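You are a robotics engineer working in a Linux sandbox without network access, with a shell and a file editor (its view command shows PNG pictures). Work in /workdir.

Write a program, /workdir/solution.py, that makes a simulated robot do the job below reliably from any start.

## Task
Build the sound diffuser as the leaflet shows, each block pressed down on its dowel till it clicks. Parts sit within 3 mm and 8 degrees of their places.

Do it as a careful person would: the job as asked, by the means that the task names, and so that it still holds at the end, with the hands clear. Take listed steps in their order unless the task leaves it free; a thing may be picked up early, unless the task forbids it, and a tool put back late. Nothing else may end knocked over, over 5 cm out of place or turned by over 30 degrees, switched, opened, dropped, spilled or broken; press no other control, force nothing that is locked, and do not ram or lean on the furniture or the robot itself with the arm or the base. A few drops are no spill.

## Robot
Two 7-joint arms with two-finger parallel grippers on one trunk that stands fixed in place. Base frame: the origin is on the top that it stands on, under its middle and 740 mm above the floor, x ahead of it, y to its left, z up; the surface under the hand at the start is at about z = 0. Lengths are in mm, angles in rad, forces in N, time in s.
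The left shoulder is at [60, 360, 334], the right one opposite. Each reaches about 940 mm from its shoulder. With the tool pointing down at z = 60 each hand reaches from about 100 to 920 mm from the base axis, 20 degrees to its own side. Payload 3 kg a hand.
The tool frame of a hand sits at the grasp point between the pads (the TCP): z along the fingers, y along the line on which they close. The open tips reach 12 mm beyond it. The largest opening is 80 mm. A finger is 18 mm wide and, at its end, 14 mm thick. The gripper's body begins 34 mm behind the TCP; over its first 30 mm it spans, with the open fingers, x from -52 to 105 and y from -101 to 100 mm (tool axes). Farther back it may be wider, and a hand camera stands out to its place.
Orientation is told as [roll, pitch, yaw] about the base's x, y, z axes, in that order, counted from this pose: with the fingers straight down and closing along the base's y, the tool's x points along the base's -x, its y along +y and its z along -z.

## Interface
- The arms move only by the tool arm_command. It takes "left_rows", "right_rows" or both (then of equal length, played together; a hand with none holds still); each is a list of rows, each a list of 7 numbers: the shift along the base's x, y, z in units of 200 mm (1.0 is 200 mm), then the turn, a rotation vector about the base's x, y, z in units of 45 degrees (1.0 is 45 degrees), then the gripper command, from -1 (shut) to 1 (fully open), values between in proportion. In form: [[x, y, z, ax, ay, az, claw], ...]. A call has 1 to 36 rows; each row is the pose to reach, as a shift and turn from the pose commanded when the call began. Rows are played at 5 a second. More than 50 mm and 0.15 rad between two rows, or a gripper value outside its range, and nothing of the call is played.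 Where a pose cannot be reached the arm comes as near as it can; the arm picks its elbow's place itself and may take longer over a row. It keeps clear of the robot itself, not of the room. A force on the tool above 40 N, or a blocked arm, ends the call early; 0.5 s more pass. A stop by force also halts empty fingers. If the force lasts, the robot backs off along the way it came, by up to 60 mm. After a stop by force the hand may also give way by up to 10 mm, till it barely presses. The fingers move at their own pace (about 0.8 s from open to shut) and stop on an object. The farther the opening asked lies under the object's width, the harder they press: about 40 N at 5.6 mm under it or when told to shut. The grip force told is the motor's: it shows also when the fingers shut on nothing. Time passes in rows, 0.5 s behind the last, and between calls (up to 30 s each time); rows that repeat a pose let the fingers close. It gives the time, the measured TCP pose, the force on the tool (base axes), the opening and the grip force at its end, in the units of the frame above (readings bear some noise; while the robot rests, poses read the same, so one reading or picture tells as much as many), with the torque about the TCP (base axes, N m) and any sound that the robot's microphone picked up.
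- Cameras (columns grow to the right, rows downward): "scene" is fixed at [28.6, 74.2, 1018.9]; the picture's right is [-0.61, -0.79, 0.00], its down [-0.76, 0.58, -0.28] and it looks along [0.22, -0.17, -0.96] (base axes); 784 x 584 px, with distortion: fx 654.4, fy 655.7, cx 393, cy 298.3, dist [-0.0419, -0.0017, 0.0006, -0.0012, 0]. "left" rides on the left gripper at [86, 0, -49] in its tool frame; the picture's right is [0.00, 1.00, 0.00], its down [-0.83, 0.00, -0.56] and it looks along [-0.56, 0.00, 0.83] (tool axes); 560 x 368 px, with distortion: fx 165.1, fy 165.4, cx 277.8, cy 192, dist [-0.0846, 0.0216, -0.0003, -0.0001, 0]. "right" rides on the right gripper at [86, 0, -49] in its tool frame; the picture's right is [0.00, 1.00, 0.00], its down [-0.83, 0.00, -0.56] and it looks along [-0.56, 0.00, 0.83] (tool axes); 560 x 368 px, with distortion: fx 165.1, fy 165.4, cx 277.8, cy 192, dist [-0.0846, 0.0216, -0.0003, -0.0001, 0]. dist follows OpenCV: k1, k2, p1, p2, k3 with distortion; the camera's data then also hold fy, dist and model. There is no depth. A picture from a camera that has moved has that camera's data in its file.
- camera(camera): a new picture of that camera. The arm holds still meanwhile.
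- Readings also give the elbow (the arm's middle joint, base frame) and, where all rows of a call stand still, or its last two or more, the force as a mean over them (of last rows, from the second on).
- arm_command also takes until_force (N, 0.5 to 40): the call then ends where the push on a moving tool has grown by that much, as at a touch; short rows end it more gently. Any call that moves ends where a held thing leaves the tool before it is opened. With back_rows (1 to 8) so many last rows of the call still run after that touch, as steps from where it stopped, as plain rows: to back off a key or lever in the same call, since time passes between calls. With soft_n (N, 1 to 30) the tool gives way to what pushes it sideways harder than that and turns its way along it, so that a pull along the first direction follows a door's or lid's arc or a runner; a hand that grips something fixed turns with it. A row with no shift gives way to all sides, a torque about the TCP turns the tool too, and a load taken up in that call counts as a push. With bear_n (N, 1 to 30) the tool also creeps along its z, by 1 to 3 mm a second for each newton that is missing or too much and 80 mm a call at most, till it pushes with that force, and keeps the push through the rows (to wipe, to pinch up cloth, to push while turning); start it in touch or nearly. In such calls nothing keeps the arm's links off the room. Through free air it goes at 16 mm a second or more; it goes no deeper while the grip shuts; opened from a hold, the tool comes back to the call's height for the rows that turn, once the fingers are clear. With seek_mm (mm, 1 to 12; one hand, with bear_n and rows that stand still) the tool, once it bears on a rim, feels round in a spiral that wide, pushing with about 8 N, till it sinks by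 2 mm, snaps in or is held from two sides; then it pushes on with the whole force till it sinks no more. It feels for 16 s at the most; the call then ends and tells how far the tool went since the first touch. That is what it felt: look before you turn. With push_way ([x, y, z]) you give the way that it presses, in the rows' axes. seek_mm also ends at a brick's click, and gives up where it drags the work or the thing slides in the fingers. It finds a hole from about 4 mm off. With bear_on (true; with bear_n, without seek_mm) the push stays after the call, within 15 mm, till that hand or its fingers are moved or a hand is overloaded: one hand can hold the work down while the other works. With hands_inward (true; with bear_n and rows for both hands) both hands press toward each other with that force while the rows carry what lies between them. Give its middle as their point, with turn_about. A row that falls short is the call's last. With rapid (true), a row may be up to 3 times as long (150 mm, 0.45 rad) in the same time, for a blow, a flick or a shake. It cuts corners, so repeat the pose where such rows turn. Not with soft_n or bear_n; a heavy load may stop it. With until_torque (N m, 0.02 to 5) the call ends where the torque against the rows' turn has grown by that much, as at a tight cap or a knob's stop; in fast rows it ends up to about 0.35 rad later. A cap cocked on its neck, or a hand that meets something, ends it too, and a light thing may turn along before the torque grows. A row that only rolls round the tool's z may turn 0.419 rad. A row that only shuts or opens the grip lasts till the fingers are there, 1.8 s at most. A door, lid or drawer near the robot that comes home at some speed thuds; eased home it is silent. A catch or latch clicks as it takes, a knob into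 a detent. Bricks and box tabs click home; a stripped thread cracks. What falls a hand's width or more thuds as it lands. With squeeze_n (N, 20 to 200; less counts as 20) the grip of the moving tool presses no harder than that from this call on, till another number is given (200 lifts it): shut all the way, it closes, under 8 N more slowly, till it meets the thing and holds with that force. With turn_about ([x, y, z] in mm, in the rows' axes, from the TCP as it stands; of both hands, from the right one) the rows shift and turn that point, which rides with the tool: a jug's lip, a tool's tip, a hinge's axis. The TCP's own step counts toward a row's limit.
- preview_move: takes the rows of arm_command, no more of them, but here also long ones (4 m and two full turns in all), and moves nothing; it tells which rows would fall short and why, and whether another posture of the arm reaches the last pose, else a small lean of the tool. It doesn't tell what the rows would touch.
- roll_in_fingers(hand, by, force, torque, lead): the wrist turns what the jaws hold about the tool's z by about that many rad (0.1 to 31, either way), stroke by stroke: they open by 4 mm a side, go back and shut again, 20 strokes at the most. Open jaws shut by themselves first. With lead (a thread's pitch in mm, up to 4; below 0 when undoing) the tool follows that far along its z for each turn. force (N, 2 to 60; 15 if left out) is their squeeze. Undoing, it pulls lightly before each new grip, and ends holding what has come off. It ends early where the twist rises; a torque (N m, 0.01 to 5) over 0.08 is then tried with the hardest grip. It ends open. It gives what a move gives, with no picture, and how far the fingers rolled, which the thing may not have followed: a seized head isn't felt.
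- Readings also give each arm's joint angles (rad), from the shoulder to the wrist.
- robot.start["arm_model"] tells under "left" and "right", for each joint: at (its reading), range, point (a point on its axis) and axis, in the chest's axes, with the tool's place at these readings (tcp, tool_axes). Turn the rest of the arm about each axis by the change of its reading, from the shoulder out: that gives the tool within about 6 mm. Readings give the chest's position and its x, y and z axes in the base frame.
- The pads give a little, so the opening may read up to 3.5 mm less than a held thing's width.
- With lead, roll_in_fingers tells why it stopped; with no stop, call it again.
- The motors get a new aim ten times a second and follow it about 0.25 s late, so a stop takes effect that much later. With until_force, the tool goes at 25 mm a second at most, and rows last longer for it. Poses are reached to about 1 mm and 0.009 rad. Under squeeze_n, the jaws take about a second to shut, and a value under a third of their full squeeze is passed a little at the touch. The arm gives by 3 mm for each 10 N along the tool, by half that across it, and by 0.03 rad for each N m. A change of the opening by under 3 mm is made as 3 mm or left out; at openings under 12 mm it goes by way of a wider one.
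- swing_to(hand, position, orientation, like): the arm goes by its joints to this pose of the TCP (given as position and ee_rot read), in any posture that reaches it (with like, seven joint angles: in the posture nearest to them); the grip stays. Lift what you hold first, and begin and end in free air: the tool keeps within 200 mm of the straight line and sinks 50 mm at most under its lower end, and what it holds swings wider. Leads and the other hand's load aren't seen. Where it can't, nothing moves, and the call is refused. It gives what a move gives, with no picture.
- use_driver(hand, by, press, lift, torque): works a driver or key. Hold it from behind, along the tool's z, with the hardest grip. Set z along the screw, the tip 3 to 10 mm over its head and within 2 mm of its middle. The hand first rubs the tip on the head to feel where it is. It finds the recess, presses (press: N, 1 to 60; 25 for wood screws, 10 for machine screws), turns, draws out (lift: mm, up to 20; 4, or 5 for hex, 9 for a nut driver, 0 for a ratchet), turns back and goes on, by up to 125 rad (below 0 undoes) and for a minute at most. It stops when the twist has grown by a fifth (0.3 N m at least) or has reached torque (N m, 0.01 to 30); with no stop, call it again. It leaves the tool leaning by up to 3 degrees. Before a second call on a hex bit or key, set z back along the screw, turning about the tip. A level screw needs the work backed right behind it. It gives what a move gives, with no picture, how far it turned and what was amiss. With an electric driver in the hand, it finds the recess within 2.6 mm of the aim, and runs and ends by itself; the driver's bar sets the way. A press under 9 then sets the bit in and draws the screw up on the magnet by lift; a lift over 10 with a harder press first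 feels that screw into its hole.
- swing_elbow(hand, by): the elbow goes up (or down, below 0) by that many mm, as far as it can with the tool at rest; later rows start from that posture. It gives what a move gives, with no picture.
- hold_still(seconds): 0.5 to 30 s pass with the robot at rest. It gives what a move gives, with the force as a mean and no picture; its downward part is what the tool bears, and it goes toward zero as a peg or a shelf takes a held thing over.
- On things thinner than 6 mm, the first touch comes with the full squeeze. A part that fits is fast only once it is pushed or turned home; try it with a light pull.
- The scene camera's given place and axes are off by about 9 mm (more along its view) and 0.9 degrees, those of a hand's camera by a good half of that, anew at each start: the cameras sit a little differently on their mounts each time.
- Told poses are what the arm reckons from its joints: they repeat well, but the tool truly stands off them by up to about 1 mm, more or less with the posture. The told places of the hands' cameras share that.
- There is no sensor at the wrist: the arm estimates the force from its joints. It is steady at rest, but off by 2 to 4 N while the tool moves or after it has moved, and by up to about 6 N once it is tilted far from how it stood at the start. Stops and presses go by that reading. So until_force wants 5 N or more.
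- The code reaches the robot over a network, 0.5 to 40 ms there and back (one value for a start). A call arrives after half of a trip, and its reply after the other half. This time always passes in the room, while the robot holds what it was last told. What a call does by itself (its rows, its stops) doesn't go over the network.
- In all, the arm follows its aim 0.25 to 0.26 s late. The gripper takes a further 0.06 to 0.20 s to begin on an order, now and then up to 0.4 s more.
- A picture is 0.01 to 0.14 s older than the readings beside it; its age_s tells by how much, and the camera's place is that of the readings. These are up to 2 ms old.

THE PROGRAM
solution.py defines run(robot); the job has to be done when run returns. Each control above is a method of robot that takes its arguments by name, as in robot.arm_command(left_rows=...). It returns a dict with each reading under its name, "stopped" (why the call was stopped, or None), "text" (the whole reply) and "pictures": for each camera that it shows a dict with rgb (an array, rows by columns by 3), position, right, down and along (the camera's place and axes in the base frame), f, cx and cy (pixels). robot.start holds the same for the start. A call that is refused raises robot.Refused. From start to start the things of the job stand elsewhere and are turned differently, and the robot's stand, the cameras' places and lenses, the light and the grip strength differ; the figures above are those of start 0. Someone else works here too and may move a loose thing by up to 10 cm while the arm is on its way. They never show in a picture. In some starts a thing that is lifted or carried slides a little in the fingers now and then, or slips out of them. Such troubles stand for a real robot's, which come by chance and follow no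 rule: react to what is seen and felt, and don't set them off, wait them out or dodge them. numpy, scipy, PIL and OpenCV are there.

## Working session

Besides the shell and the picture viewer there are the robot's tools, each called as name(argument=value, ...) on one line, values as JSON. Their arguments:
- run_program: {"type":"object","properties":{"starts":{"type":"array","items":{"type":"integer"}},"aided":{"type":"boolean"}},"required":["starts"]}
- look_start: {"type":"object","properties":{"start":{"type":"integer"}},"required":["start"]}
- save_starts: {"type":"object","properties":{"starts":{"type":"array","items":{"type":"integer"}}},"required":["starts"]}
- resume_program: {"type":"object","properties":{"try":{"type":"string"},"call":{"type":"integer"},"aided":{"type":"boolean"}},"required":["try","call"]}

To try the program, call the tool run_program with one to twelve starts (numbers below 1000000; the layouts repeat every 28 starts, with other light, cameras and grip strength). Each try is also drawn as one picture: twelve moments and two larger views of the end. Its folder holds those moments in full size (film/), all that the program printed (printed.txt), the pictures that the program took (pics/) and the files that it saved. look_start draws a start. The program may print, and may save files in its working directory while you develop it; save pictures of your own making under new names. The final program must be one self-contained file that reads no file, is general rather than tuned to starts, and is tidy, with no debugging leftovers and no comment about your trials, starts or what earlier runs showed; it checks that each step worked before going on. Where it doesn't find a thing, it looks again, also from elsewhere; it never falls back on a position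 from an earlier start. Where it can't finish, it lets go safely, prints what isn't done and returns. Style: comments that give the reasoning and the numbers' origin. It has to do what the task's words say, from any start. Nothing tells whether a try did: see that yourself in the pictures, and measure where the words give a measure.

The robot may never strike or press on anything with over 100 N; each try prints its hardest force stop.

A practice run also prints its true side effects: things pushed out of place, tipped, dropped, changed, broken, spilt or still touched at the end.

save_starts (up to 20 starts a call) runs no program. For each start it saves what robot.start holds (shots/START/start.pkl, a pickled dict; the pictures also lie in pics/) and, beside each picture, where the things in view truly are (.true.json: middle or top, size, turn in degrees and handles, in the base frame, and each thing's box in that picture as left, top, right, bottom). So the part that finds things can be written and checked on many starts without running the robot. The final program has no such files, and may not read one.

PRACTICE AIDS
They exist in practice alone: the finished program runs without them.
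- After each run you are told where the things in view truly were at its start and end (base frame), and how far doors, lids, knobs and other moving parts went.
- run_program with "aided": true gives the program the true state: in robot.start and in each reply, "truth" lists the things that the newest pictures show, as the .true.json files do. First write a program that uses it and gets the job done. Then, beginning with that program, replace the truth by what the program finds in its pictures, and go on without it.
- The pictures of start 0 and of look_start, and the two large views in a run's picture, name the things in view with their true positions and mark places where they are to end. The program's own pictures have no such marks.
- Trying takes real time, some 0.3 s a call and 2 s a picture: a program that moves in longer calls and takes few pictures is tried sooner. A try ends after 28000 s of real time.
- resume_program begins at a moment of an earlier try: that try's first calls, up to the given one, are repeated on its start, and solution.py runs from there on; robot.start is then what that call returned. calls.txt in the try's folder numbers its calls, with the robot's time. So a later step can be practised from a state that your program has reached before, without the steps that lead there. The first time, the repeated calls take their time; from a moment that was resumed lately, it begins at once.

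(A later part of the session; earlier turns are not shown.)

```bash
cd /workdir/src; cat c_arm.py d_plan.py
```

```text
# ---------------------------------------------------------------------------------------- arms

class Arm:
    """One arm: its moves in terms of poses, its camera, and what it can reach."""

    def __init__(self, robot, name):
        self.robot, self.name, self.side = robot, name, 1 if name == 'left' else -1
        self.reply, self.calibration = robot.start, Calibration()
        model = robot.start['arm_model'][name]
        chest, chest_axes = np.array(robot.start['chest position']), np.array(robot.start['chest axes']).T
        self.model_angles, self.limits = np.array(model['at']), np.array(model['range']).T
        self.pivots = np.array(model['point']) @ chest_axes.T + chest
        self.hinges = unit(np.array(model['axis']) @ chest_axes.T)
        self.tcp, self.tool = chest_axes @ model['tcp'] + chest, chest_axes @ np.array(model['tool_axes']).T
        self.shoulder = self.pivots[0]
        self.pose = np.zeros(6)     # the pose last commanded
        self.pose = self.measured()
        self.opening = 80.0         # the opening last commanded; 0 while the fingers hold a block
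        self.clicked = False        # whether a click was heard since this was last reset
        self.facing = None          # while the arm is parked, the bearing of the work that it is parked for

    def read(self, key):
        return np.array(self.reply[f'{self.name}_{key}'], float)

    def measured(self):
        angles = Rotation.from_euler('xyz', self.read('ee_rot')).as_euler('ZXY')
        return np.r_[self.read('position'), self.pose[3:] + wrap(angles - self.pose[3:])]

    def rows(self, poses):
        turns = Rotation.from_matrix(tool_axes(poses) @ tool_axes(self.pose).T).as_rotvec()
        # Beyond half a turn the shortest rotation vector jumps to the other side; keep it with the yaw instead.
        past = (turns[:, 2] * (poses[:, 3] - self.pose[3]) < 0) & (np.abs(poses[:, 3] - self.pose[3]) > 2)
        turns[past] -= 2 * np.pi * unit(turns[past])
        rows = np.c_[(poses[:, :3] - self.pose[:3]) / 200, turns / (np.pi / 4), np.full(len(poses), self.opening / 40 - 1)]
        return {f'{self.name}_rows': rows.tolist()}

    def play(self, poses, **options):
        """One call of arm_command; returns whether it ran to its end."""
        self.reply = self.robot.arm_command(**self.rows(poses), **options)
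        self.clicked |= any(line.startswith('heard') and 'snap' in line for line in self.reply['text'].splitlines())
        stopped, at = self.reply['stopped'], self.measured()
        if not stopped and 'out of reach' not in self.reply['text'] and 'bear_n' not in options:
            self.pose = poses[-1]
            return True
        if stopped and "row's line" in stopped:     # the robot's aim stays on the path, level with the tool
            path = spaced([self.pose, *poses], 0.1, 0.002)
            at = path[nearest(path, at)]
        self.pose = at
        if stopped and 'left the tool' in stopped:
            raise Trouble('a block slipped out of the fingers')
        return False

    def move(self, *waypoints, step=40.0, **options):
        """Go through the waypoints; each is repeated once, since the arm lags a row behind and would cut corners."""
        path = [self.pose] + [pose for pose in waypoints for _ in range(2)]
        poses = spaced(path[:-1], step, 0.13)
        return all(self.play(poses[first:first + 36], **options) for first in range(0, len(poses), 36))

    def travel(self, *waypoints):
        """A move through free air. If it is stopped all the same, the hand goes back 60 mm the way it came."""
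        path = np.vstack([self.pose, spaced([self.pose, *waypoints], 20, 0.06)])
        if not self.move(*waypoints):
            reason = self.reply['stopped'] or 'out of reach'
            self.move(*path[nearest(path, self.pose)::-1][:4])
            raise Trouble(f'the {self.name} hand stopped on its way ({reason})')

    def rise(self, height):
        """Straight up to that height of the TCP; going up from anywhere is safe, as nothing overhangs."""
        if height > self.pose[2]:
            self.move(self.pose + UP * (height - self.pose[2]))

    def set_opening(self, opening):
        self.opening = opening
        self.play(self.pose[None])

    def swing(self, angles):
        """Go by the joints to about these angles."""
        tcp, axes, _, _ = self.chain(angles[None])
        orientation = Rotation.from_matrix(axes[0] @ DOWN).as_euler('xyz')
        self.reply = self.robot.swing_to(hand=self.name, position=tcp[0].tolist(), orientation=orientation.tolist(),
                                         like=angles.tolist())
        self.pose = self.unwound(self.measured())
        if self.reply['stopped']:
            raise Trouble(f'the {self.name} arm stopped in its swing ({self.reply["stopped"]})')

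    def can_follow(self, waypoints):
        """The robot's own word on a path, asked for in coarse rows so that it fits into one call."""
        poses = spaced([self.pose, *waypoints], 200, 0.8)[:36]
        return self.robot.preview_move(**self.rows(poses))['text'].startswith('every row is in reach')

    def look(self):
        picture = self.robot.camera(camera=self.name)['pictures'][self.name]
        pose = self.measured()
        hand = [part.carried(pose[:3], tool_axes(pose)) for part in gripper(self.read('gripper_width'))]
        return View(picture, self.calibration, hand)

    def chain(self, angles):
        """The tool's places and axes, and the joints' pivots and hinges, for an array of joint angles."""
        axes, origin, pivots, hinges = np.eye(3)[None], np.zeros((len(angles), 3)), [], []
        for pivot, hinge, change in zip(self.pivots, self.hinges, (angles - self.model_angles).T[..., None, None]):
            pivots.append(axes @ pivot + origin)
            hinges.append(np.broadcast_to(axes @ hinge, origin.shape))
            cross = np.cross(np.eye(3), hinge)
            axes = axes @ (np.eye(3) + np.sin(change) * cross + (1 - np.cos(change)) * cross @ cross)
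            origin = pivots[-1] - axes @ pivot
        return axes @ self.tcp + origin, axes @ self.tool, np.stack(pivots, 1), np.stack(hinges, 1)

    def bearing(self, poses):
        return np.arctan2(poses[..., 1] - self.shoulder[1], poses[..., 0] - self.shoulder[0])

    def twist(self, poses):
        """How far the last joint is from the middle of its range, roughly, at these poses."""
        return poses[..., 3] - self.bearing(poses) - self.side * self.limits[:, 6].mean()

    def unwound(self, poses):
        """The same poses with the yaw counted the way that the last joint can turn."""
        poses = np.array(poses, float)
        poses[..., 3] += wrap(self.twist(poses)) - self.twist(poses)
        return poses

    def solve(self, poses):
        """Which poses the arm reaches in its usual posture (elbow up, third joint at rest), and how."""
        wanted, bearing = tool_axes(poses), self.bearing(poses)
        angles = np.stack(np.broadcast_arrays(-self.side * bearing, 0.3, 0, 2.2, 0, 0.7,
                                              self.side * (poses[:, 3] - bearing)), 1)
        for _ in range(20):     # damped least squares, with 300 mm weighing as much as one radian
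            tcp, axes, pivots, hinges = self.chain(angles)
            miss = np.c_[(poses[:, :3] - tcp) / 300, Rotation.from_matrix(wanted @ axes.transpose(0, 2, 1)).as_rotvec()]
            slopes = np.concatenate([np.cross(hinges, tcp[:, None] - pivots) / 300, hinges], 2)
            slopes[:, 2] = 0
            step = slopes @ np.linalg.solve(slopes.transpose(0, 2, 1) @ slopes + 2e-3 * np.eye(6), miss[..., None])
            step = step[..., 0] / np.maximum(1, np.abs(step).max(1) / 0.4)
            angles = np.clip(angles + step, self.limits[0] + 0.04, self.limits[1] - 0.04)
        # With the elbow nearly straight, the model's 6 mm of error decide whether a pose is in reach.
        return (np.linalg.norm(miss, axis=1) < 4e-3) & (angles[:, 3] > 0.45), angles, pivots[:, 4]


# ---------------------------------------------------------------------------------------- planning

# The hand may tilt further with the camera going up (+) than with the camera going down (-). The pairs that
# are a quarter turn apart, such as 55 and -35 degrees, stand a lying block up.
TILTS = np.radians([0, 15, -15, 30, -30, -35, -40, 45, 50, 55, 60])
STEEPEST_PRESS = np.radians(20)     # with more tilt the hand's body would dip among the blocks on the board
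MARGIN = 4.0                        # least gap between the hand and anything else; places are known to 1 mm
# The foot and the pole of the scene camera's stand, which is bolted down between the arms.
STAND = [Box([0, 0, 50], [110, 100, 100]), Box([-10, 0, 300], [150, 100, 400])]
# What stands beyond the bench's far edge isn't surveyed, so hand and wrist stay on this side of it.
BEYOND = Box([850, 0, 400], [400, 3000, 1600])


@dataclass(eq=False)
class Grip:
    arm: Arm
    block: Block
    pose: np.ndarray
    width: float        # of the block between the fingers
    opening: float      # of the fingers on their way down
    put_tilt: float     # the tilt at which the block is level again, to be put down
    upright: bool       # whether it then has its hole at the bottom
    cost: float
    blockers: list      # loose blocks that stand in the hand's way

    @property
    def hold(self):
        return self.block.held_at(self.pose)

    @property
    def rank(self):
        """How many more grips it takes after this one till the block can go on its dowel."""
        return 2 if not self.upright else int(abs(self.put_tilt) > STEEPEST_PRESS)

    def poses_over(self, centres, yaws):
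        """The tool's poses that hold the block level with its middle at the centres."""
        poses = np.c_[centres, yaws, np.zeros(len(yaws)), np.full(len(yaws), self.put_tilt)]
        poses[:, :3] -= tool_axes(poses) @ self.hold.centre
        return self.arm.unwound(poses)


@dataclass(eq=False)
class Move:
    grip: Grip
    pose: np.ndarray        # of the tool where it lets go
    cell: int = None        # None if the block goes to a free spot
    way_in: list = None     # the waypoints from above the hand's present place to above the block
    way_on: list = None     # and from there to above its goal


def pose_for(hold, block, near):
    """The tool's pose at which the block in its fingers is just where the given block is."""
    axes = block.axes @ hold.axes.T
    angles = Rotation.from_matrix(axes @ DOWN).as_euler('ZXY')
    return np.r_[block.centre - axes @ hold.centre, near[3:] + wrap(angles - near[3:])]


class Bench:
    """What is known of the things on the bench, and the moves that are possible among them."""

    def __init__(self, arms):
        self.arms = arms
        self.board = None
        self.leaflet = []       # the sheet as a box, once it is found
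        self.blocks = []        # the loose ones
        self.spots = np.zeros((0, 3))
        self.failed = []        # (arm, pose) at which a hand was refused or met something
        self.shunned = []       # boxes where a block found no flat place to rest, or could not be stood up
        self.lost = []          # blocks as they were last seen, before they slipped or were struck off the list

    def fixed(self):
        board = [self.board.slab(), *self.board.dowels(), *self.board.blocks()] if self.board else []
        return STAND + [BEYOND] + self.leaflet + board

    def solids(self, but=None):
        """What may hide a block in the pictures."""
        return [self.board.slab(), *self.board.blocks(), *self.leaflet, *self.others(but)]

    def could_be(self, block):
        """Whether there is room for a block that the pictures seem to show."""
        return block.bottom > -8 and all(box.gap(block) > -4 for box in self.solids())

    def raised(self, pose, parts):
        """The pose lifted, if need be, till the lowest of the parts is at the ceiling and above all blocks."""
        ceiling = max([CEILING] + [block.top + 15 for block in self.blocks])
        return pose + UP * max(0, ceiling - placed(parts, pose[None]).bottom.min())

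    def lacks(self, kind):
        """How many blocks of this kind the plan still needs that aren't on the list."""
        return len(self.board.open_cells(kind)) - sum(block.kind == kind for block in self.blocks)

    def strike_off(self, block):
        if block in self.blocks:
            self.blocks = self.others(block)
            self.lost.append(block)

    def others(self, block):
        return [other for other in self.blocks if other is not block]

    def gaps(self, hands, boxes):
        """The least gap between each hand and each box (hands by boxes)."""
        return np.array([box.gaps(hands).min(1) for box in boxes]).reshape(len(boxes), len(hands.centre)).T

    def within_reach(self, arm, poses):
        """Which poses the arm can take. The robot keeps 40 mm from its own columns, which are 60 mm in radius."""
        good, _, wrists = arm.solve(poses)
        hands = placed(gripper(56) + FITTINGS[:-1], poses)
        wrists = np.stack([wrists] + [poses[:, :3] - back * tool_axes(poses)[..., 2] for back in (130, 200, 250)], 1)
        for owner in self.arms:
            good &= np.linalg.norm((wrists - owner.shoulder)[..., :2], axis=-1).min(1) > 168
            for z in range(0, 400, 30):
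                good &= hands.distance(np.r_[owner.shoulder[:2], z]).min(1) > 103
        for failed_arm, pose in self.failed:
            good &= (failed_arm is not arm) | (np.abs(poses - pose) > [12, 12, 12, 0.1, 0.1, 0.07]).any(1)
        return good

    def open_above(self, arm, poses):
        """Which poses the arm can take, and rise from: the TCP goes up to about 60 mm over the ceiling."""
        high = poses + UP * (CEILING + 60 - poses[:, 2:3])
        return self.within_reach(arm, np.vstack([poses, (poses + high) / 2, high])).reshape(3, -1).all(0)

    def viewpoints(self, arm, place, side):
        """A few poses from which the camera sees the place from about that side (an angle), best first."""
        aside, radius, height, yaw, tilt = np.array(list(itertools.product(
            (0, 0.4, -0.4), (140, 80), (220, 290), np.arange(12) * np.pi / 6, (0, 0.44)))).T
        back = np.c_[radius * np.cos(side + aside), radius * np.sin(side + aside), height]
        poses = arm.unwound(np.c_[place + back, yaw, 0 * yaw, tilt])
        poses[:, :3] -= tool_axes(poses) @ CAMERA
        sight = -(unit(back)[:, None] @ tool_axes(poses))[:, 0]     # in the tool frame
        good = (sight @ CAMERA_AXIS > np.cos(0.65)) & (sight[:, 0] > -0.72)     # in the picture, short of the fingers
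        good &= self.within_reach(arm, poses)
        costs = np.abs(aside) + height / radius / 2 + np.abs(arm.twist(poses)) / 3 + np.abs(poses[:, 3] - arm.pose[3]) / 6
        clear = self.gaps(placed(gripper(80) + FITTINGS, poses), self.fixed()).min(1) > 2 * MARGIN
        return [poses[k] for k in np.argsort(costs) if good[k] and clear[k]][:4]

    def grips(self, block, others, tilts=TILTS):
        """Every way to take the block by two of its sides that only loose blocks could hinder."""
        up = np.abs(block.axes[2]).argmax()
        top = block.axes[:, up] * np.sign(block.axes[2, up])
        grips = []
        for across, sign in itertools.product({0, 1, 2} - {up}, (1, -1)):
            width, closing = 2 * block.half[across], sign * block.axes[:, across]
            if width > 55:
                continue
            ahead = np.cross(closing, top)
            yaw, roll = np.arctan2(-closing[0], closing[1]), np.arcsin(closing[2])
            lean = np.arctan2(*(top @ turn(yaw, roll))[[0, 2]])
            flip = np.arctan2(-block.axes[:, 2] @ ahead, block.axes[:, 2] @ top)
            length, ways = block.half[3 - up - across], []
            for tilt in tilts:
                # Stand it up if the hand can turn so far; else keep it lying, or lay it down if it is upside down.
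                turns = [flip] * (across != 2) + ([0.0] if up != 2 else [np.pi / 2, -np.pi / 2])
                by = next((by for by in turns if TILTS.min() - 0.01 < tilt + by < TILTS.max() + 0.01), None)
                if by is None:
                    continue
                # The pads go 9 mm under the top, or 3 mm where the tips need the room. Along the block they go
                # in the middle or near an end, and for turning it over near the end that will be on top.
                over = abs(by) > 0.1
                shifts = -np.sign(by) * (length - np.array([10, 4])) if over else (0, length - 10, 10 - length)
                dip = placed(gripper(width) + FITTINGS, np.array([[0, 0, PADS * np.cos(tilt + by), 0, 0, tilt + by]])).bottom.min()
                for shift, depth in itertools.product(shifts, (9, 3)):
                    tcp = block.centre + top * (block.half[up] - depth) + ahead * shift + PADS * turn(yaw, roll, tilt + lean)[:, 2]
                    put_low = dip + (length + abs(shift) if over else 2 * block.half[up] - depth)
                    cost = abs(tilt) * 4 + 1.5 * (depth < 9) + abs(shift) / 6
                    ways.append(([*tcp, yaw, roll, tilt + lean], tilt + by, across != 2 and by == flip, put_low, cost))
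            if ways:
                grips += self.clear_grips(block, others, width, *map(np.array, zip(*ways)))
        return sorted(grips, key=lambda grip: grip.cost)

    def clear_grips(self, block, others, width, poses, put_tilts, upright, put_low, costs):
        reach = {arm: self.open_above(arm, arm.unwound(poses)) for arm in self.arms}
        grips = []
        for slack in (16, 8):   # the opening beyond the block's width: ample, or narrow where room is short
            hands = placed(gripper(width + slack) + FITTINGS, poses)
            fixed, loose = self.gaps(hands, self.fixed()).min(1), self.gaps(hands, others)
            low = np.minimum(hands.bottom.min(1), put_low + min(block.bottom, 4))
            clear = (fixed > MARGIN) & (low > min(block.bottom, 4) + MARGIN) & (block.gaps(hands)[:, 4:].min(1) > MARGIN)
            for arm in self.arms:
                for k in np.flatnonzero(clear & reach[arm]):
                    pose = arm.unwound(poses[k])
                    gap = min([fixed[k], *loose[k][loose[k] > MARGIN]])
                    # Tight gaps cost, and so do parts below 16 mm, which might meet the rim of a tray.
                    cost = (costs[k] + 1.5 * (slack < 16) + max(0, 12 - gap) / 2 + max(0, 16 - low[k]) / 2
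                            + abs(arm.twist(pose)) / 2 + np.linalg.norm(pose[:2] - arm.shoulder[:2]) / 300)
                    blockers = [other for other, apart in zip(others, loose[k]) if apart <= MARGIN]
                    grips.append(Grip(arm, block, pose, width, width + slack, put_tilts[k], upright[k], cost, blockers))
        return grips

    def room(self, grip, poses, slack):
        """The hand's least gap where it lets go at these poses; negative where the arm doesn't reach."""
        hands = placed(gripper(grip.width + slack) + FITTINGS, poses)
        gaps = np.minimum(self.gaps(hands, self.fixed() + self.others(grip.block)).min(1), hands.bottom.min(1))
        clear = gaps > MARGIN
        if clear.any():
            gaps[clear] = np.where(self.open_above(grip.arm, poses[clear]), gaps[clear], -1)
        return gaps

    def onto_board(self, grip):
        """The moves that take the gripped block onto one of its dowels, best first."""
        board = self.board
        if board.threaded(grip.block) is not None:
            return [Move(grip, grip.pose, board.threaded(grip.block))]
        shafts = {cell: board.carried(Box(CELLS[cell], [SIDE, SIDE, 600])) for cell in board.open_cells(grip.block.kind)}
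        cells = np.repeat([cell for cell in shafts if all(shafts[cell].gap(b) > 0 for b in self.others(grip.block))], 4)
        if not len(cells):
            return []
        yaws = board.place[2] + np.arange(len(cells)) * np.pi / 2
        poses = grip.poses_over(np.array([board.block(cell).centre for cell in cells]), yaws)
        gaps = self.room(grip, poses, 4)
        costs = (np.abs(poses[:, 3] - grip.pose[3]) + np.abs(grip.arm.twist(poses))) / 2 + np.maximum(0, 7 - gaps)
        costs += np.linalg.norm(poses[:, :2] - grip.pose[:2], axis=1) / 200
        return [Move(grip, poses[k], int(cells[k])) for k in np.argsort(costs) if gaps[k] > MARGIN][:3]

    def resting_places(self, level, others, clear_of):
        """Where the middle of a level block could be: on up to 12 spots of the bench, then on 4 seated blocks."""
        radius, tall = np.linalg.norm(np.abs(level.axes[:2]) @ level.half), level.top - level.bottom
        lids = np.reshape([block.lid().centre for block in self.board.blocks() if clear_of is None], (-1, 3))
        for feet, count in ((self.spots * [1, 1, 0], 12), (lids, 4)):
            free = np.min([np.where(box.top > feet[:, 2] + 1, box.distance(feet), np.inf)
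                           for box in self.fixed() + self.shunned + others]
                          + [part.distance(feet + [0, 0, tall]) for part in clear_of or []], 0) - radius
            # Room around a spot counts up to 50 mm, and a tall block wants more towards the board. Near the board
            # is better, too, but not between the arms' columns, where each arm is in the other's way.
            to_board = self.board.slab().distance(feet)
            room = np.minimum(np.minimum(free, to_board - tall), 50)
            order = np.argsort(to_board / 15 + np.maximum(0, 130 - feet[:, 0]) / 3 - room)
            feet = feet[order[free[order] > 10]]
            while len(feet) and count:
                yield feet[0] + [0, 0, tall / 2]
                feet, count = feet[np.linalg.norm(feet - feet[0], axis=1) > 45], count - 1

    def onto_spots(self, grip, clear_of=None, to_stand=False):
        """Moves to a place where the block is free for an upright hand, or for one that is to stand it up."""
        others = self.others(grip.block)
        level = grip.hold.carried(np.zeros(3), tool_axes(np.r_[0, 0, 0, 0, 0, grip.put_tilt]))
        tilts, count = (TILTS[np.abs(TILTS) > 0.5], 8) if to_stand else (TILTS[:1], 2)
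        moves = []
        for number, place in enumerate(self.resting_places(level, others + [grip.block] * to_stand, clear_of)):
            poses = grip.poses_over(np.tile(place, (12, 1)), np.arange(12) * np.pi / 6)
            gaps = self.room(grip, poses, 16)
            costs = np.abs(grip.arm.twist(poses)) + np.abs(poses[:, 3] - grip.pose[3]) / 2 + np.maximum(0, 15 - gaps) / 2
            for k in [k for k in np.argsort(costs) if gaps[k] > MARGIN][:count]:
                there = grip.hold.carried(poses[k, :3], tool_axes(poses[k]))
                onward = [g.cost for g in self.grips(there, others, tilts) if g.upright >= to_stand and not g.blockers]
                if onward:
                    moves.append((number + costs[k] / 2 + onward[0], Move(grip, poses[k])))
            if len(moves) > 3 or moves and number > 10:
                break
        return [move for _, move in sorted(moves, key=lambda entry: entry[0])][:3]

    def moves(self, blocks, clear_of=None, depth=2):
        """The moves that bring one of the blocks nearer to its dowel, best first.

        With clear_of, a list of boxes, the blocks are only to be put aside, where they don't meet those.
        """
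        aside = clear_of is not None
        grips = [grip for block in blocks for grip in self.grips(block, self.others(block))]
        # A block that needs a second grip anyway goes first, while the board beside it is still low.
        easy = {grip.block for grip in grips if grip.rank == 0}
        free = sorted((grip for grip in grips if not grip.blockers),    # and changing arms takes time
                      key=lambda g: (g.block in easy, g.rank, g.cost + 2 * (g.arm.facing is not None)))
        searched = []
        for grip in free:
            sort = grip.arm, grip.block, grip.put_tilt, grip.upright
            if grip.rank == 0 and not aside:
                yield from self.onto_board(grip)
            elif searched.count(sort) < 2:
                searched.append(sort)
                yield from self.onto_spots(grip, clear_of, to_stand=not grip.upright and not aside)
        # Failing that, it is a gain to bring a block that is awkward to get at into the open,
        plain = {grip.block for grip in free if abs(grip.pose[5]) < 0.1 and grip.put_tilt == 0}
        for grip in [grip for grip in free if grip.block not in plain and not aside][:4]:
            yield from self.onto_spots(grip)
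        # or to take away the blocks that are in the hand's way.
        cleared = []
        for grip in sorted(grips, key=lambda g: (len(g.blockers) + g.rank, g.cost)):
            if depth and grip.blockers and grip.blockers not in cleared and len(cleared) < 4:
                cleared.append(grip.blockers)
                hand = [part.carried(grip.pose[:3], tool_axes(grip.pose)) for part in gripper(grip.opening) + FITTINGS]
                yield from self.moves(grip.blockers, hand, depth - 1)

    def route(self, arm, start, goal, parts):
        """Waypoints from above the start to above the goal, or None: straight, or in a bow ahead of the robot."""
        first, last = self.raised(start, parts), self.raised(goal, parts)
        for leave, enter in ((0, 0), (0, 270), (270, 0), (270, 270), (0, 370), (370, 0), (370, 270), (270, 370), (370, 370)):
            bow = [np.r_[x, pose[1:]] for x, pose in ((leave, first), (enter, last)) if x]
            poses = spaced([first, *bow, last], 25, 0.15)
            if (self.gaps(placed(parts, poses), self.fixed() + self.blocks).min() > MARGIN
                    and self.within_reach(arm, poses[2:]).all()):    # where the hand stands, it can stand
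                return [first, *bow, last]
        return None
```

```bash
cd /workdir/src; cat e_job.py
```

```text
# ---------------------------------------------------------------------------------------- the job

# Places of the left hand's camera (x, y, z, yaw and tilt in degrees); the right hand's are their mirror images.
# The overview covers the bench from above, the side views add its near corners from elsewhere.
OVERVIEW = [(340, 330, 390, 0, 25), (290, 0, 420, 0, 25), (290, -130, 380, -60, 20), (170, -60, 340, -90, 10)]
SIDE_VIEWS = [(330, 160, 330, 0, 10), (220, 570, 360, 50, 25)]
# These are counted from the board's middle and face three ways, which sets the mount's error apart.
AROUND_BOARD = [(0, 60, 250, -90, 10), (50, 0, 250, -160, 10), (-40, 0, 240, 0, 0)]
TOUCH = 10      # N; the force reading is off by up to 6 N while the tool moves
LIKELY = 0.3    # least score of a block that is expected in the pictures
CERTAIN = 0.45  # and of one that is to be added to the list


class Builder:
    def __init__(self, robot):
        self.robot = robot
        self.arms = [Arm(robot, 'right'), Arm(robot, 'left')]
        self.arm = None     # the arm at work; the other one is parked
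        self.bench = Bench(self.arms)
        self.grip = None    # the grip by which a block is held just now
        self.hold = None    # and that block, in the tool frame

    # ---- getting about

    def to_gate(self, arm):
        """The gate between work and parking place is higher than the leaflet and clear of the arm's column."""
        gate = np.array([420, arm.side * 560, 400, arm.side * 0.5, 0, 0])
        arm.opening = 80.0
        if arm.facing is not None:      # by the joints, so that the work begins in the usual posture
            arm.swing(arm.solve(gate[None])[1][0])
            arm.facing = None
        else:
            way = self.bench.route(arm, arm.pose, gate, gripper(80) + FITTINGS) if arm is self.arm else None
            arm.travel(*(way or [arm.pose + UP * max(0, gate[2] - arm.pose[2]), gate]))

    def park(self, arm, work=(260, 0)):
        """Reach out to the arm's own side, with the shoulder's narrow side towards the other hand's work."""
        if arm.facing is None:
            self.to_gate(arm)
        facing = arm.bearing(np.array(work))
        # The first joint points at the work or away from it, whichever is nearer to the arm's own side. The
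        # upper arm leans away from the work, and the third joint turns the forearm out to the side.
        first = wrap(0.7 - arm.side * facing, np.pi) - 0.7
        lean, third = -0.4 * np.cos(first + arm.side * facing), -np.pi / 2 - first
        arm.swing(np.array([first, lean, third, 1.85 - lean * np.cos(third), 0, 1.3, 0]))
        arm.facing = facing
        if arm is self.arm:
            self.arm = None

    def use(self, arm, work=(260, 0)):
        """Give the bench to this arm. The other's shoulder is in the way of work within 260 mm of its column."""
        other = next(other for other in self.arms if other is not arm)
        work = np.array(work[:2])
        if other.facing is None or (np.linalg.norm(work - other.shoulder[:2]) < 260
                                    and abs(other.bearing(work) - other.facing) > 0.3):
            self.park(other, work)
        if arm is not self.arm:
            self.to_gate(arm)
            self.arm = arm

    def by_turns(self):
        return sorted(self.arms, key=lambda arm: arm is not self.arm)

    def look_from_any(self, poses):
        """A list with the picture from the first of the poses that the arm gets to, or an empty one."""
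        arm = self.arm
        arm.opening = 80.0
        for pose in poses:
            way = self.bench.route(arm, arm.pose, pose, gripper(80) + FITTINGS)
            if way and arm.can_follow(way):
                arm.travel(*way)
                return [arm.look()]
        return []

    def look_from(self, stations, origin=(0, 0)):
        arm, views = self.arm, []
        for x, y, z, yaw, tilt in stations:
            pose = np.array([origin[0] + x, origin[1] + arm.side * y, z, arm.side * np.radians(yaw), 0, np.radians(tilt)])
            pose[:3] -= tool_axes(pose) @ CAMERA
            views += self.look_from_any([pose])
        return views

    # ---- finding things

    def get_bearings(self):
        """Calibrate both cameras on the board, read the leaflet and list the blocks."""
        bench, views = self.bench, []
        for arm in self.arms:
            self.use(arm)
            for stations in (OVERVIEW, SIDE_VIEWS + OVERVIEW, OVERVIEW):
                own = self.look_from(stations)[-len(OVERVIEW):]
                count, place = max((find_dowels(view) for view in own[1:]), key=lambda found: found[0])
                if count > 10:
                    own += self.look_from(AROUND_BOARD, place)
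                    place = calibrate(own[1:], place)
                    if place is not None:
                        break
            else:
                raise Trouble('the backboard was not found')
            views += own
        bench.board = Board(place)
        for arm in self.arms[::-1] + [None]:
            leaflet = read_leaflet(views)
            if leaflet and self.suits_dowels(leaflet[0], views):
                break
            if arm is None:
                raise Trouble('the leaflet could not be read')
            self.use(arm)
            views += self.look_from([(x, y, 330, yaw, 25) for x, y, yaw in ((300, 0, -90), (300, -150, -120), (330, 100, -60))])
        bench.board.design, bench.leaflet = leaflet[0], [leaflet[1]]
        self.list_blocks(views)
        self.survey(views)

    def suits_dowels(self, design, views):
        """Whether the cells that the plan leaves empty are just those without a dowel."""
        board = self.bench.board
        dowels = CELLS @ turn(board.place[2]).T + [*board.place[:2], DOWEL_TOP - 1]
        colours = np.array([view.colour(dowels) + 8 for view in views[-len(AROUND_BOARD):] if view.sees(dowels).all()])
        if not len(colours):
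            return True
        warm = np.log(colours[..., 0] / colours[..., 2]).mean(0)
        empty = np.array([kind is None for kind in design])
        return not empty.all() and warm[empty].max(initial=-np.inf) < warm[~empty].min()

    def list_blocks(self, views):
        """The first list of the loose blocks; none has fallen yet, so they all lie level."""
        bench = self.bench
        for kind in reversed(HEIGHT):   # tall ones first, as they hide the low ones
            for block in candidates(views, kind, bench.solids()):
                if block.score > CERTAIN and bench.lacks(kind) and bench.could_be(block):
                    bench.blocks.append(block)
        for block in bench.blocks:
            find_hole(block, views, bench.solids(block))

    def take_stock(self, views):
        """Follow the board, and strike off the blocks that are no longer as they are listed."""
        bench, board = self.bench, self.bench.board
        board.follow(closest(views, board.place, 3), [])
        for block in bench.blocks:
            best = showing(block, views, bench.solids(block))
            found = confirmed(block, best, bench.solids(block)) if best else block
            if found.score < LIKELY or np.linalg.norm((found.centre - block.centre)[:2]) > 5:
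                bench.strike_off(block)

    def look_around(self, place):
        """Close-ups of a place from all sides; the other arm helps out where one reaches too few of them."""
        views = {}
        for arm, side in itertools.product(self.by_turns(), np.arange(4) * np.pi / 2):
            poses = [] if views.get(side) else self.bench.viewpoints(arm, place, side)
            if poses and (arm is self.arm or sum(map(len, views.values())) < 3):
                self.use(arm, place)
                views[side] = self.look_from_any(poses)
        return sum(views.values(), [])

    def search(self, kind, views, in_vain):
        """Take close-ups of the likeliest place for a lacking block, and list the block if they bear it out."""
        bench, solids = self.bench, self.bench.solids()
        guesses = candidates(views, kind, solids)
        guesses += [tumbled(views, kind, solids, lost.centre, 130) for lost in bench.lost if lost.kind == kind]
        guess = max(filter(bench.could_be, guesses), default=None,
                    key=lambda g: g.score - 0.3 * sum(np.linalg.norm(g.centre - place) < 30 for place in in_vain))
        if guess is None:
            in_vain.append(np.full(3, np.inf))
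            return
        views += self.look_around(guess.centre)
        block = tumbled(views, kind, solids, guess.centre, 45)
        if block.score > CERTAIN and bench.could_be(block):
            find_hole(block, views, solids)
            bench.blocks.append(block)
        else:
            in_vain.append(guess.centre)

    def survey(self, views):
        """Search for the blocks that the list lacks, from more places if need be, and find the free spots."""
        bench = self.bench
        elsewhere = list(zip(self.by_turns(), (SIDE_VIEWS, SIDE_VIEWS + OVERVIEW)))
        for kind in reversed(HEIGHT):
            in_vain = []
            while bench.lacks(kind) and len(in_vain) < 4:
                if in_vain and elsewhere:
                    arm, stations = elsewhere.pop(0)
                    self.use(arm)
                    views += self.look_from(stations)
                self.search(kind, views, in_vain)
        bench.lost = [block for block in bench.lost if bench.lacks(block.kind)]
        columns = np.array([arm.shoulder[:2] for arm in self.arms])
        corners = np.array([*columns, *(box.centre[:2] for box in bench.solids())])
        spots = flat_spots(views, bench.blocks, bench.solids(), corners)
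        bench.spots = spots[np.linalg.norm(spots[:, None, :2] - columns, axis=-1).min(1) > 190]

    def find_again(self, block, listed, view):
        """A loose block in a new picture; it is struck off the list if it is gone or has moved."""
        found = follow(block, view, self.bench.solids(listed))
        if found is None or np.linalg.norm(found.centre - listed.centre) > 8:
            self.bench.strike_off(listed)
            raise Trouble(f'a {block.kind} block is no longer where it was')
        return found

    def look_for_hole(self, block):
        """Look at the block's ends till it is clear which of them has the hole."""
        ends = [end for end in (block.axes[:, 2], -block.axes[:, 2]) if end[2] > -0.5]
        for arm, end in itertools.product(self.by_turns(), ends):
            if block.sure >= 1:
                return
            poses = self.bench.viewpoints(arm, block.centre + end * block.half[2], np.arctan2(end[1], end[0]))
            if poses:
                self.use(arm, block.centre)
            for view in self.look_from_any(poses):
                seen = self.find_again(block, block, view)
                find_hole(seen, [view], self.bench.solids(block))
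                block.axes, block.sure = seen.axes, seen.sure

    # ---- one move

    def checked(self, move):
        """Find the move's waypoints, and ask the robot whether its arm can follow them."""
        grip, arm, route = move.grip, move.grip.arm, self.bench.route
        move.way_on = route(arm, grip.pose, move.pose, gripper(grip.width) + FITTINGS + [grip.hold])
        if move.way_on is None or not self.bench.within_reach(arm, np.array([grip.pose, move.pose])).all():
            return False
        self.use(arm, grip.pose)
        move.way_in = route(arm, arm.pose, grip.pose, gripper(80) + FITTINGS)
        if move.way_in is None:
            return False
        way = [*move.way_in, grip.pose, move.way_on[0]]
        if arm.can_follow(way + move.way_on[1:] + [move.pose]):
            return True
        self.bench.failed.append((arm, move.pose if arm.can_follow(way) else grip.pose))
        return False

    def pick(self, move):
        """Go down on the block in stages, with a picture at each, since someone may move it meanwhile."""
        grip, arm, bench = move.grip, self.arm, self.bench
        block, hold, pose = grip.block, grip.hold, grip.pose
        arm.opening = grip.opening
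        bench.failed.append((arm, pose))    # till it has worked
        arm.travel(*move.way_in)
        bench.strike_off(block)             # so that it is measured anew if this fails
        over_top = block.top + 10 - placed(gripper(grip.opening)[:4], pose[None]).bottom.min()
        back = np.r_[turn(*pose[3:5])[:, 2], 0, 0, 0] / np.cos(pose[4])     # upward, along the gripped faces
        for height in (over_top, 0, None):
            block = self.find_again(block, grip.block, arm.look())
            pose = pose_for(hold, block, pose)
            if height is None:
                break
            arm.travel(pose + back * over_top + UP * (arm.pose[2] - pose[2] - over_top))
            if not arm.move(pose + back * height, step=5, until_force=TOUCH) and arm.pose[2] > pose[2] + 2.5:
                raise Trouble(f'the hand met something on its way down to a {block.kind} block')
        if np.linalg.norm(pose[:2] - arm.pose[:2]) > 3.5:
            raise Trouble(f'a {block.kind} block moved between the fingers')
        arm.set_opening(0)
        if abs(arm.read('gripper_width') + 0.5 - grip.width) > 1.5:     # the pads give by about half a millimetre
            arm.set_opening(grip.opening)
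            raise Trouble(f'the fingers did not close squarely on a {block.kind} block')
        # The fingers centre the block and square it up; only its place along the pads is left to chance.
        hold.centre = block.held_at(arm.measured()).centre * [1, 0, 1]
        self.grip, self.hold = grip, hold
        bench.lost.pop()
        bench.failed.pop()

    def held_block(self):
        pose = self.arm.measured()
        return self.hold.carried(pose[:3], tool_axes(pose))

    def check_hold(self):
        """Take a picture and measure how the block sits in the fingers, where it may slide or swivel."""
        if self.arm.read('gripper_width') < self.grip.width - 10:
            raise Trouble(f'a {self.hold.kind} block slipped out of the fingers')
        view, pose = self.arm.look(), self.arm.measured()
        found = follow_held(self.held_block(), view, pose)
        if found.score > LIKELY:
            self.hold = found.held_at(pose)
        return view

    def let_go(self, opening):
        """Open, and rise clear. Returns the block as it should now stand."""
        block = self.held_block()
        self.arm.set_opening(opening)
        self.grip = self.hold = None
        self.arm.rise(self.bench.raised(self.arm.pose, gripper(80) + FITTINGS)[2])
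        return block

    def put_down(self, move):
        arm, bench = self.arm, self.bench
        target = move.grip.hold.carried(move.pose[:3], tool_axes(move.pose))
        arm.travel(*move.way_on)
        clear = arm.move(move.pose + UP * 30, step=5, until_force=TOUCH)
        self.check_hold()
        pose = pose_for(self.hold, target, move.pose)
        if clear:   # the last leg aims below the bench and ends at the touch
            arm.travel(pose + UP * (arm.pose[2] - pose[2]))
            arm.move(pose - UP * 8, step=2.5, until_force=TOUCH)
        if not -6 < self.held_block().bottom - target.bottom < 8:   # a tray's floor is at 4 mm, its rim at 12
            bench.shunned.append(target)
            raise Trouble(f'a {target.kind} block found no flat place to stand')
        bench.shunned += [move.grip.block] * (not move.grip.upright)
        target.centre = self.let_go(move.grip.width + 16).centre
        bench.blocks.append(target)
        bench.blocks[-1] = self.find_again(target, target, arm.look())

    def aim(self, move):
        """The tool's pose with the block on its seat, from one picture of both the block and the board."""
        board = self.bench.board
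        view, before = self.check_hold(), board.block(move.cell)
        # The pads must bear on the block's sides with more than half their 18 mm, or the push would twist it out.
        pads = (PADS * UP[:3] - self.hold.centre) @ self.hold.axes
        if pads[2] > self.hold.half[2] - 1 or np.abs(pads[:2]).max() > 12.5:
            raise Trouble(f'a {self.hold.kind} block has slid too far in the fingers to be pressed')
        seen, seat = board.follow([view], self.bench.blocks + [self.held_block()]), board.block(move.cell)
        if not seen or np.linalg.norm(seat.centre - before.centre) > 18:
            raise Trouble('the board is no longer where it was')
        sideways = move.grip.hold.carried(move.pose[:3], tool_axes(move.pose)).axes[:, 0] @ seat.axes
        seat.axes = seat.axes @ turn(np.round(np.arctan2(sideways[1], sideways[0]) / (np.pi / 2)) * np.pi / 2)
        # Blur makes the block look slimmer, and so half a pixel farther from the camera than it is.
        seat.centre += 0.7 * turn(move.pose[3])[:, 0]
        return pose_for(self.hold, seat, move.pose)

    def push(self, force):
        """Push straight down up to that force. Returns how far the block then stands above the board."""
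        self.arm.move(self.arm.pose - UP * (self.held_block().bottom - BOARD_TOP + 14), step=2.5, until_force=force)
        return self.held_block().bottom - BOARD_TOP

    def press(self):
        """Push a block that is on its dowel till the catch takes, which it does at 20 to 30 N."""
        for force in (26, 34):
            if not self.arm.clicked:
                self.push(force)

    def insert(self, move):
        """Lower the block between its neighbours onto the dowel, and press till it clicks."""
        arm, board = self.arm, self.bench.board
        dowel = DOWEL_TOP - BOARD_TOP
        way = [np.r_[0.7 * away, height + past, 0, 0, 0] for height, away in board.rims(move.cell) for past in (5, -3)]
        way += [UP * (dowel + 5), UP * -4]
        arm.travel(*move.way_on)
        seat = self.aim(move)
        arm.travel(seat + way[0] + UP * (arm.pose[2] - seat[2] - way[0][2]))
        arm.move(seat + way[0] + 3 * UP, step=5, until_force=TOUCH)
        for attempt in range(7):
            # If it didn't go in, the aim is off by more than the picture shows: try round about.
            seat = self.aim(move) + np.r_[0.8 * RING[3 * attempt % 8] * (attempt > 0), 0, 0, 0]
            arm.travel(seat + way[0])
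            arm.move(*(seat + offset for offset in way[1:]), step=2.5, until_force=12)
            short = self.held_block().bottom - BOARD_TOP
            if short > dowel + 4 and attempt > 1:       # again on a neighbour's rim: feel for the gap
                arm.play(np.tile(arm.pose, (3, 1)), bear_n=14, seek_mm=3, push_way=[0, 0, -1])
                short = self.push(12)
            if 5 < short < dowel + 4:                   # on the dowel's chamfer it may just need another push
                short = self.push(16)
            if 5 < short < dowel + 4:                   # on its tip: feel for the hole
                arm.play(np.tile(arm.pose, (3, 1)), bear_n=16, seek_mm=3, push_way=[0, 0, -1])
                short = self.held_block().bottom - BOARD_TOP
            if short <= 5:
                self.press()
            if arm.clicked:
                return
            arm.rise(seat[2] + way[0][2])
        move.grip.block.sure = 0    # it may be upside down after all
        raise Trouble(f'a {self.hold.kind} block would not go down on its dowel')

    def leave_seated(self, move):
        board = self.bench.board
        block = self.let_go(move.grip.width + 4)
        board.seated.add(move.cell)
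        view = self.arm.look()
        board.follow([view], self.bench.blocks)
        if not self.is_seated(move.cell, [view]):
            board.seated.remove(move.cell)
            self.bench.lost.append(block)
            raise Trouble(f'a {block.kind} block is not on its dowel after the press')

    def is_seated(self, cell, views):
        """Whether the pictures show the cell's block within the 3 mm and 8 degrees that the task allows."""
        board = self.bench.board
        block = board.block(cell)
        others = [board.block(other) for other in board.seated - {cell}] + self.bench.blocks
        found = refine(block, views, others, (1, 1, 1, 1e-3, 1e-3, 0.03))
        return (found.score > LIKELY and np.linalg.norm(found.centre - block.centre) < 3
                and found.axes[:, 0] @ block.axes[:, 0] > np.cos(np.radians(8)))

    def carry(self, move):
        self.bench.failed.append((self.arm, move.pose))     # till it has worked
        self.arm.clicked = False
        if move.cell is None:
            self.put_down(move)
        else:
            if move.cell == self.bench.board.threaded(move.grip.block):
                # It fell onto its dowel and may have clicked already, so it isn't lifted: square it and press.
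                self.arm.move(self.aim(move), step=2.5, until_force=12)
                self.press()
            else:
                self.insert(move)
            self.leave_seated(move)
        self.bench.failed.pop()

    def clear_hand(self, at_once=False):
        """After trouble: rise, and put down what the fingers may still hold, on a free spot or at once."""
        arm, bench = self.arm, self.bench
        if self.grip and arm.read('gripper_width') < self.grip.width - 10:
            bench.lost.append(self.held_block())
            del bench.failed[-1:]   # a slip says nothing against the goal
            self.grip = self.hold = None
        if not self.grip:           # higher than usual, as a fallen block may lie on top of the others
            arm.rise(max(bench.raised(arm.pose, gripper(80) + FITTINGS)[2], CEILING + 70))
            return
        parts = gripper(self.grip.width) + FITTINGS + [self.hold]
        arm.rise(bench.raised(arm.pose, parts)[2])
        for move in [] if at_once else bench.onto_spots(self.grip, clear_of=[]):
            move.way_on = bench.route(arm, arm.pose, move.pose, parts)
            if move.way_on and arm.can_follow([*move.way_on, move.pose]):
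                self.carry(move)
                return
        arm.move(arm.pose - UP * self.held_block().bottom, step=3, until_force=TOUCH)
        bench.lost.append(self.let_go(self.grip.width + 8))

    # ---- the whole

    def advance(self, kind):
        """One move towards the blocks of this kind; any that has fallen onto the board is dealt with first."""
        bench = self.bench
        strays = [block for block in bench.blocks if bench.board.slab(200).gap(block) < 3]
        blocks = [block for block in bench.blocks if block.kind == kind]
        for block in strays + blocks:
            self.look_for_hole(block)
        for _ in range(2):      # poses that have failed are tried again only if nothing else is left
            moves = itertools.chain(bench.moves([stray for stray in strays if stray.kind == kind]),
                                    bench.moves(strays, clear_of=[]), bench.moves(blocks))
            for move in filter(self.checked, itertools.islice(moves, 150)):
                self.pick(move)
                self.carry(move)
                return
            bench.failed, bench.shunned = [], []
        raise Trouble(f'no {kind} block can be taken')

    def build(self):
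        self.get_bearings()
        board, troubles, upset = self.bench.board, 0, False
        for _ in range(80):     # 18 blocks, a few second grips, and ample spare
            kind = next((kind for kind in HEIGHT if board.open_cells(kind)), None)
            if kind is None:
                return
            try:
                if upset:
                    self.use(self.by_turns()[0])
                    self.clear_hand()
                    views = self.look_from(OVERVIEW)
                    self.take_stock(views)
                    self.survey(views)
                    upset = False
                before = len(board.seated)
                self.advance(kind)
                troubles *= len(board.seated) == before
            except (Trouble, self.robot.Refused) as trouble:
                print(f'{trouble}; looking again')
                troubles, upset = troubles + 1, True
                if troubles == 8:
                    break
        raise Trouble(f'the {kind} blocks could not all be put on')

    def finish(self):
        """Let go, look the work over and take the hands clear. Returns the cells that lack their block."""
        board, views = self.bench.board, []
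        for attempt in range(4):
            try:
                if self.arm:
                    self.clear_hand(at_once=attempt > 1)
                    if board and board.design:
                        views = self.look_from([(0, 0, 330, 0, 10), (0, 0, 330, -90, 10)], board.place)
                    self.park(self.arm)
            except (Trouble, self.robot.Refused) as trouble:
                print(trouble)
        if not board or not board.design:
            return None
        if views:
            board.follow(views, [])
        return [cell for cell, kind in enumerate(board.design)
                if kind and (cell not in board.seated or views and not self.is_seated(cell, views))]


def run(robot):
    builder = Builder(robot)
    try:
        builder.build()
    except (Trouble, robot.Refused) as trouble:
        print(f'Stopping: {trouble}.')
    lacking = builder.finish()
    if lacking is None:
        print('Not done: no block is on the board.')
    elif lacking:
        design = builder.bench.board.design
        print('Not done:', ', '.join(f'{design[cell]} block in row {cell // 5 + 1}, column {cell % 5 + 1}' for cell in lacking))
    else:
        print('Done: every block has clicked onto its dowel.')
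```

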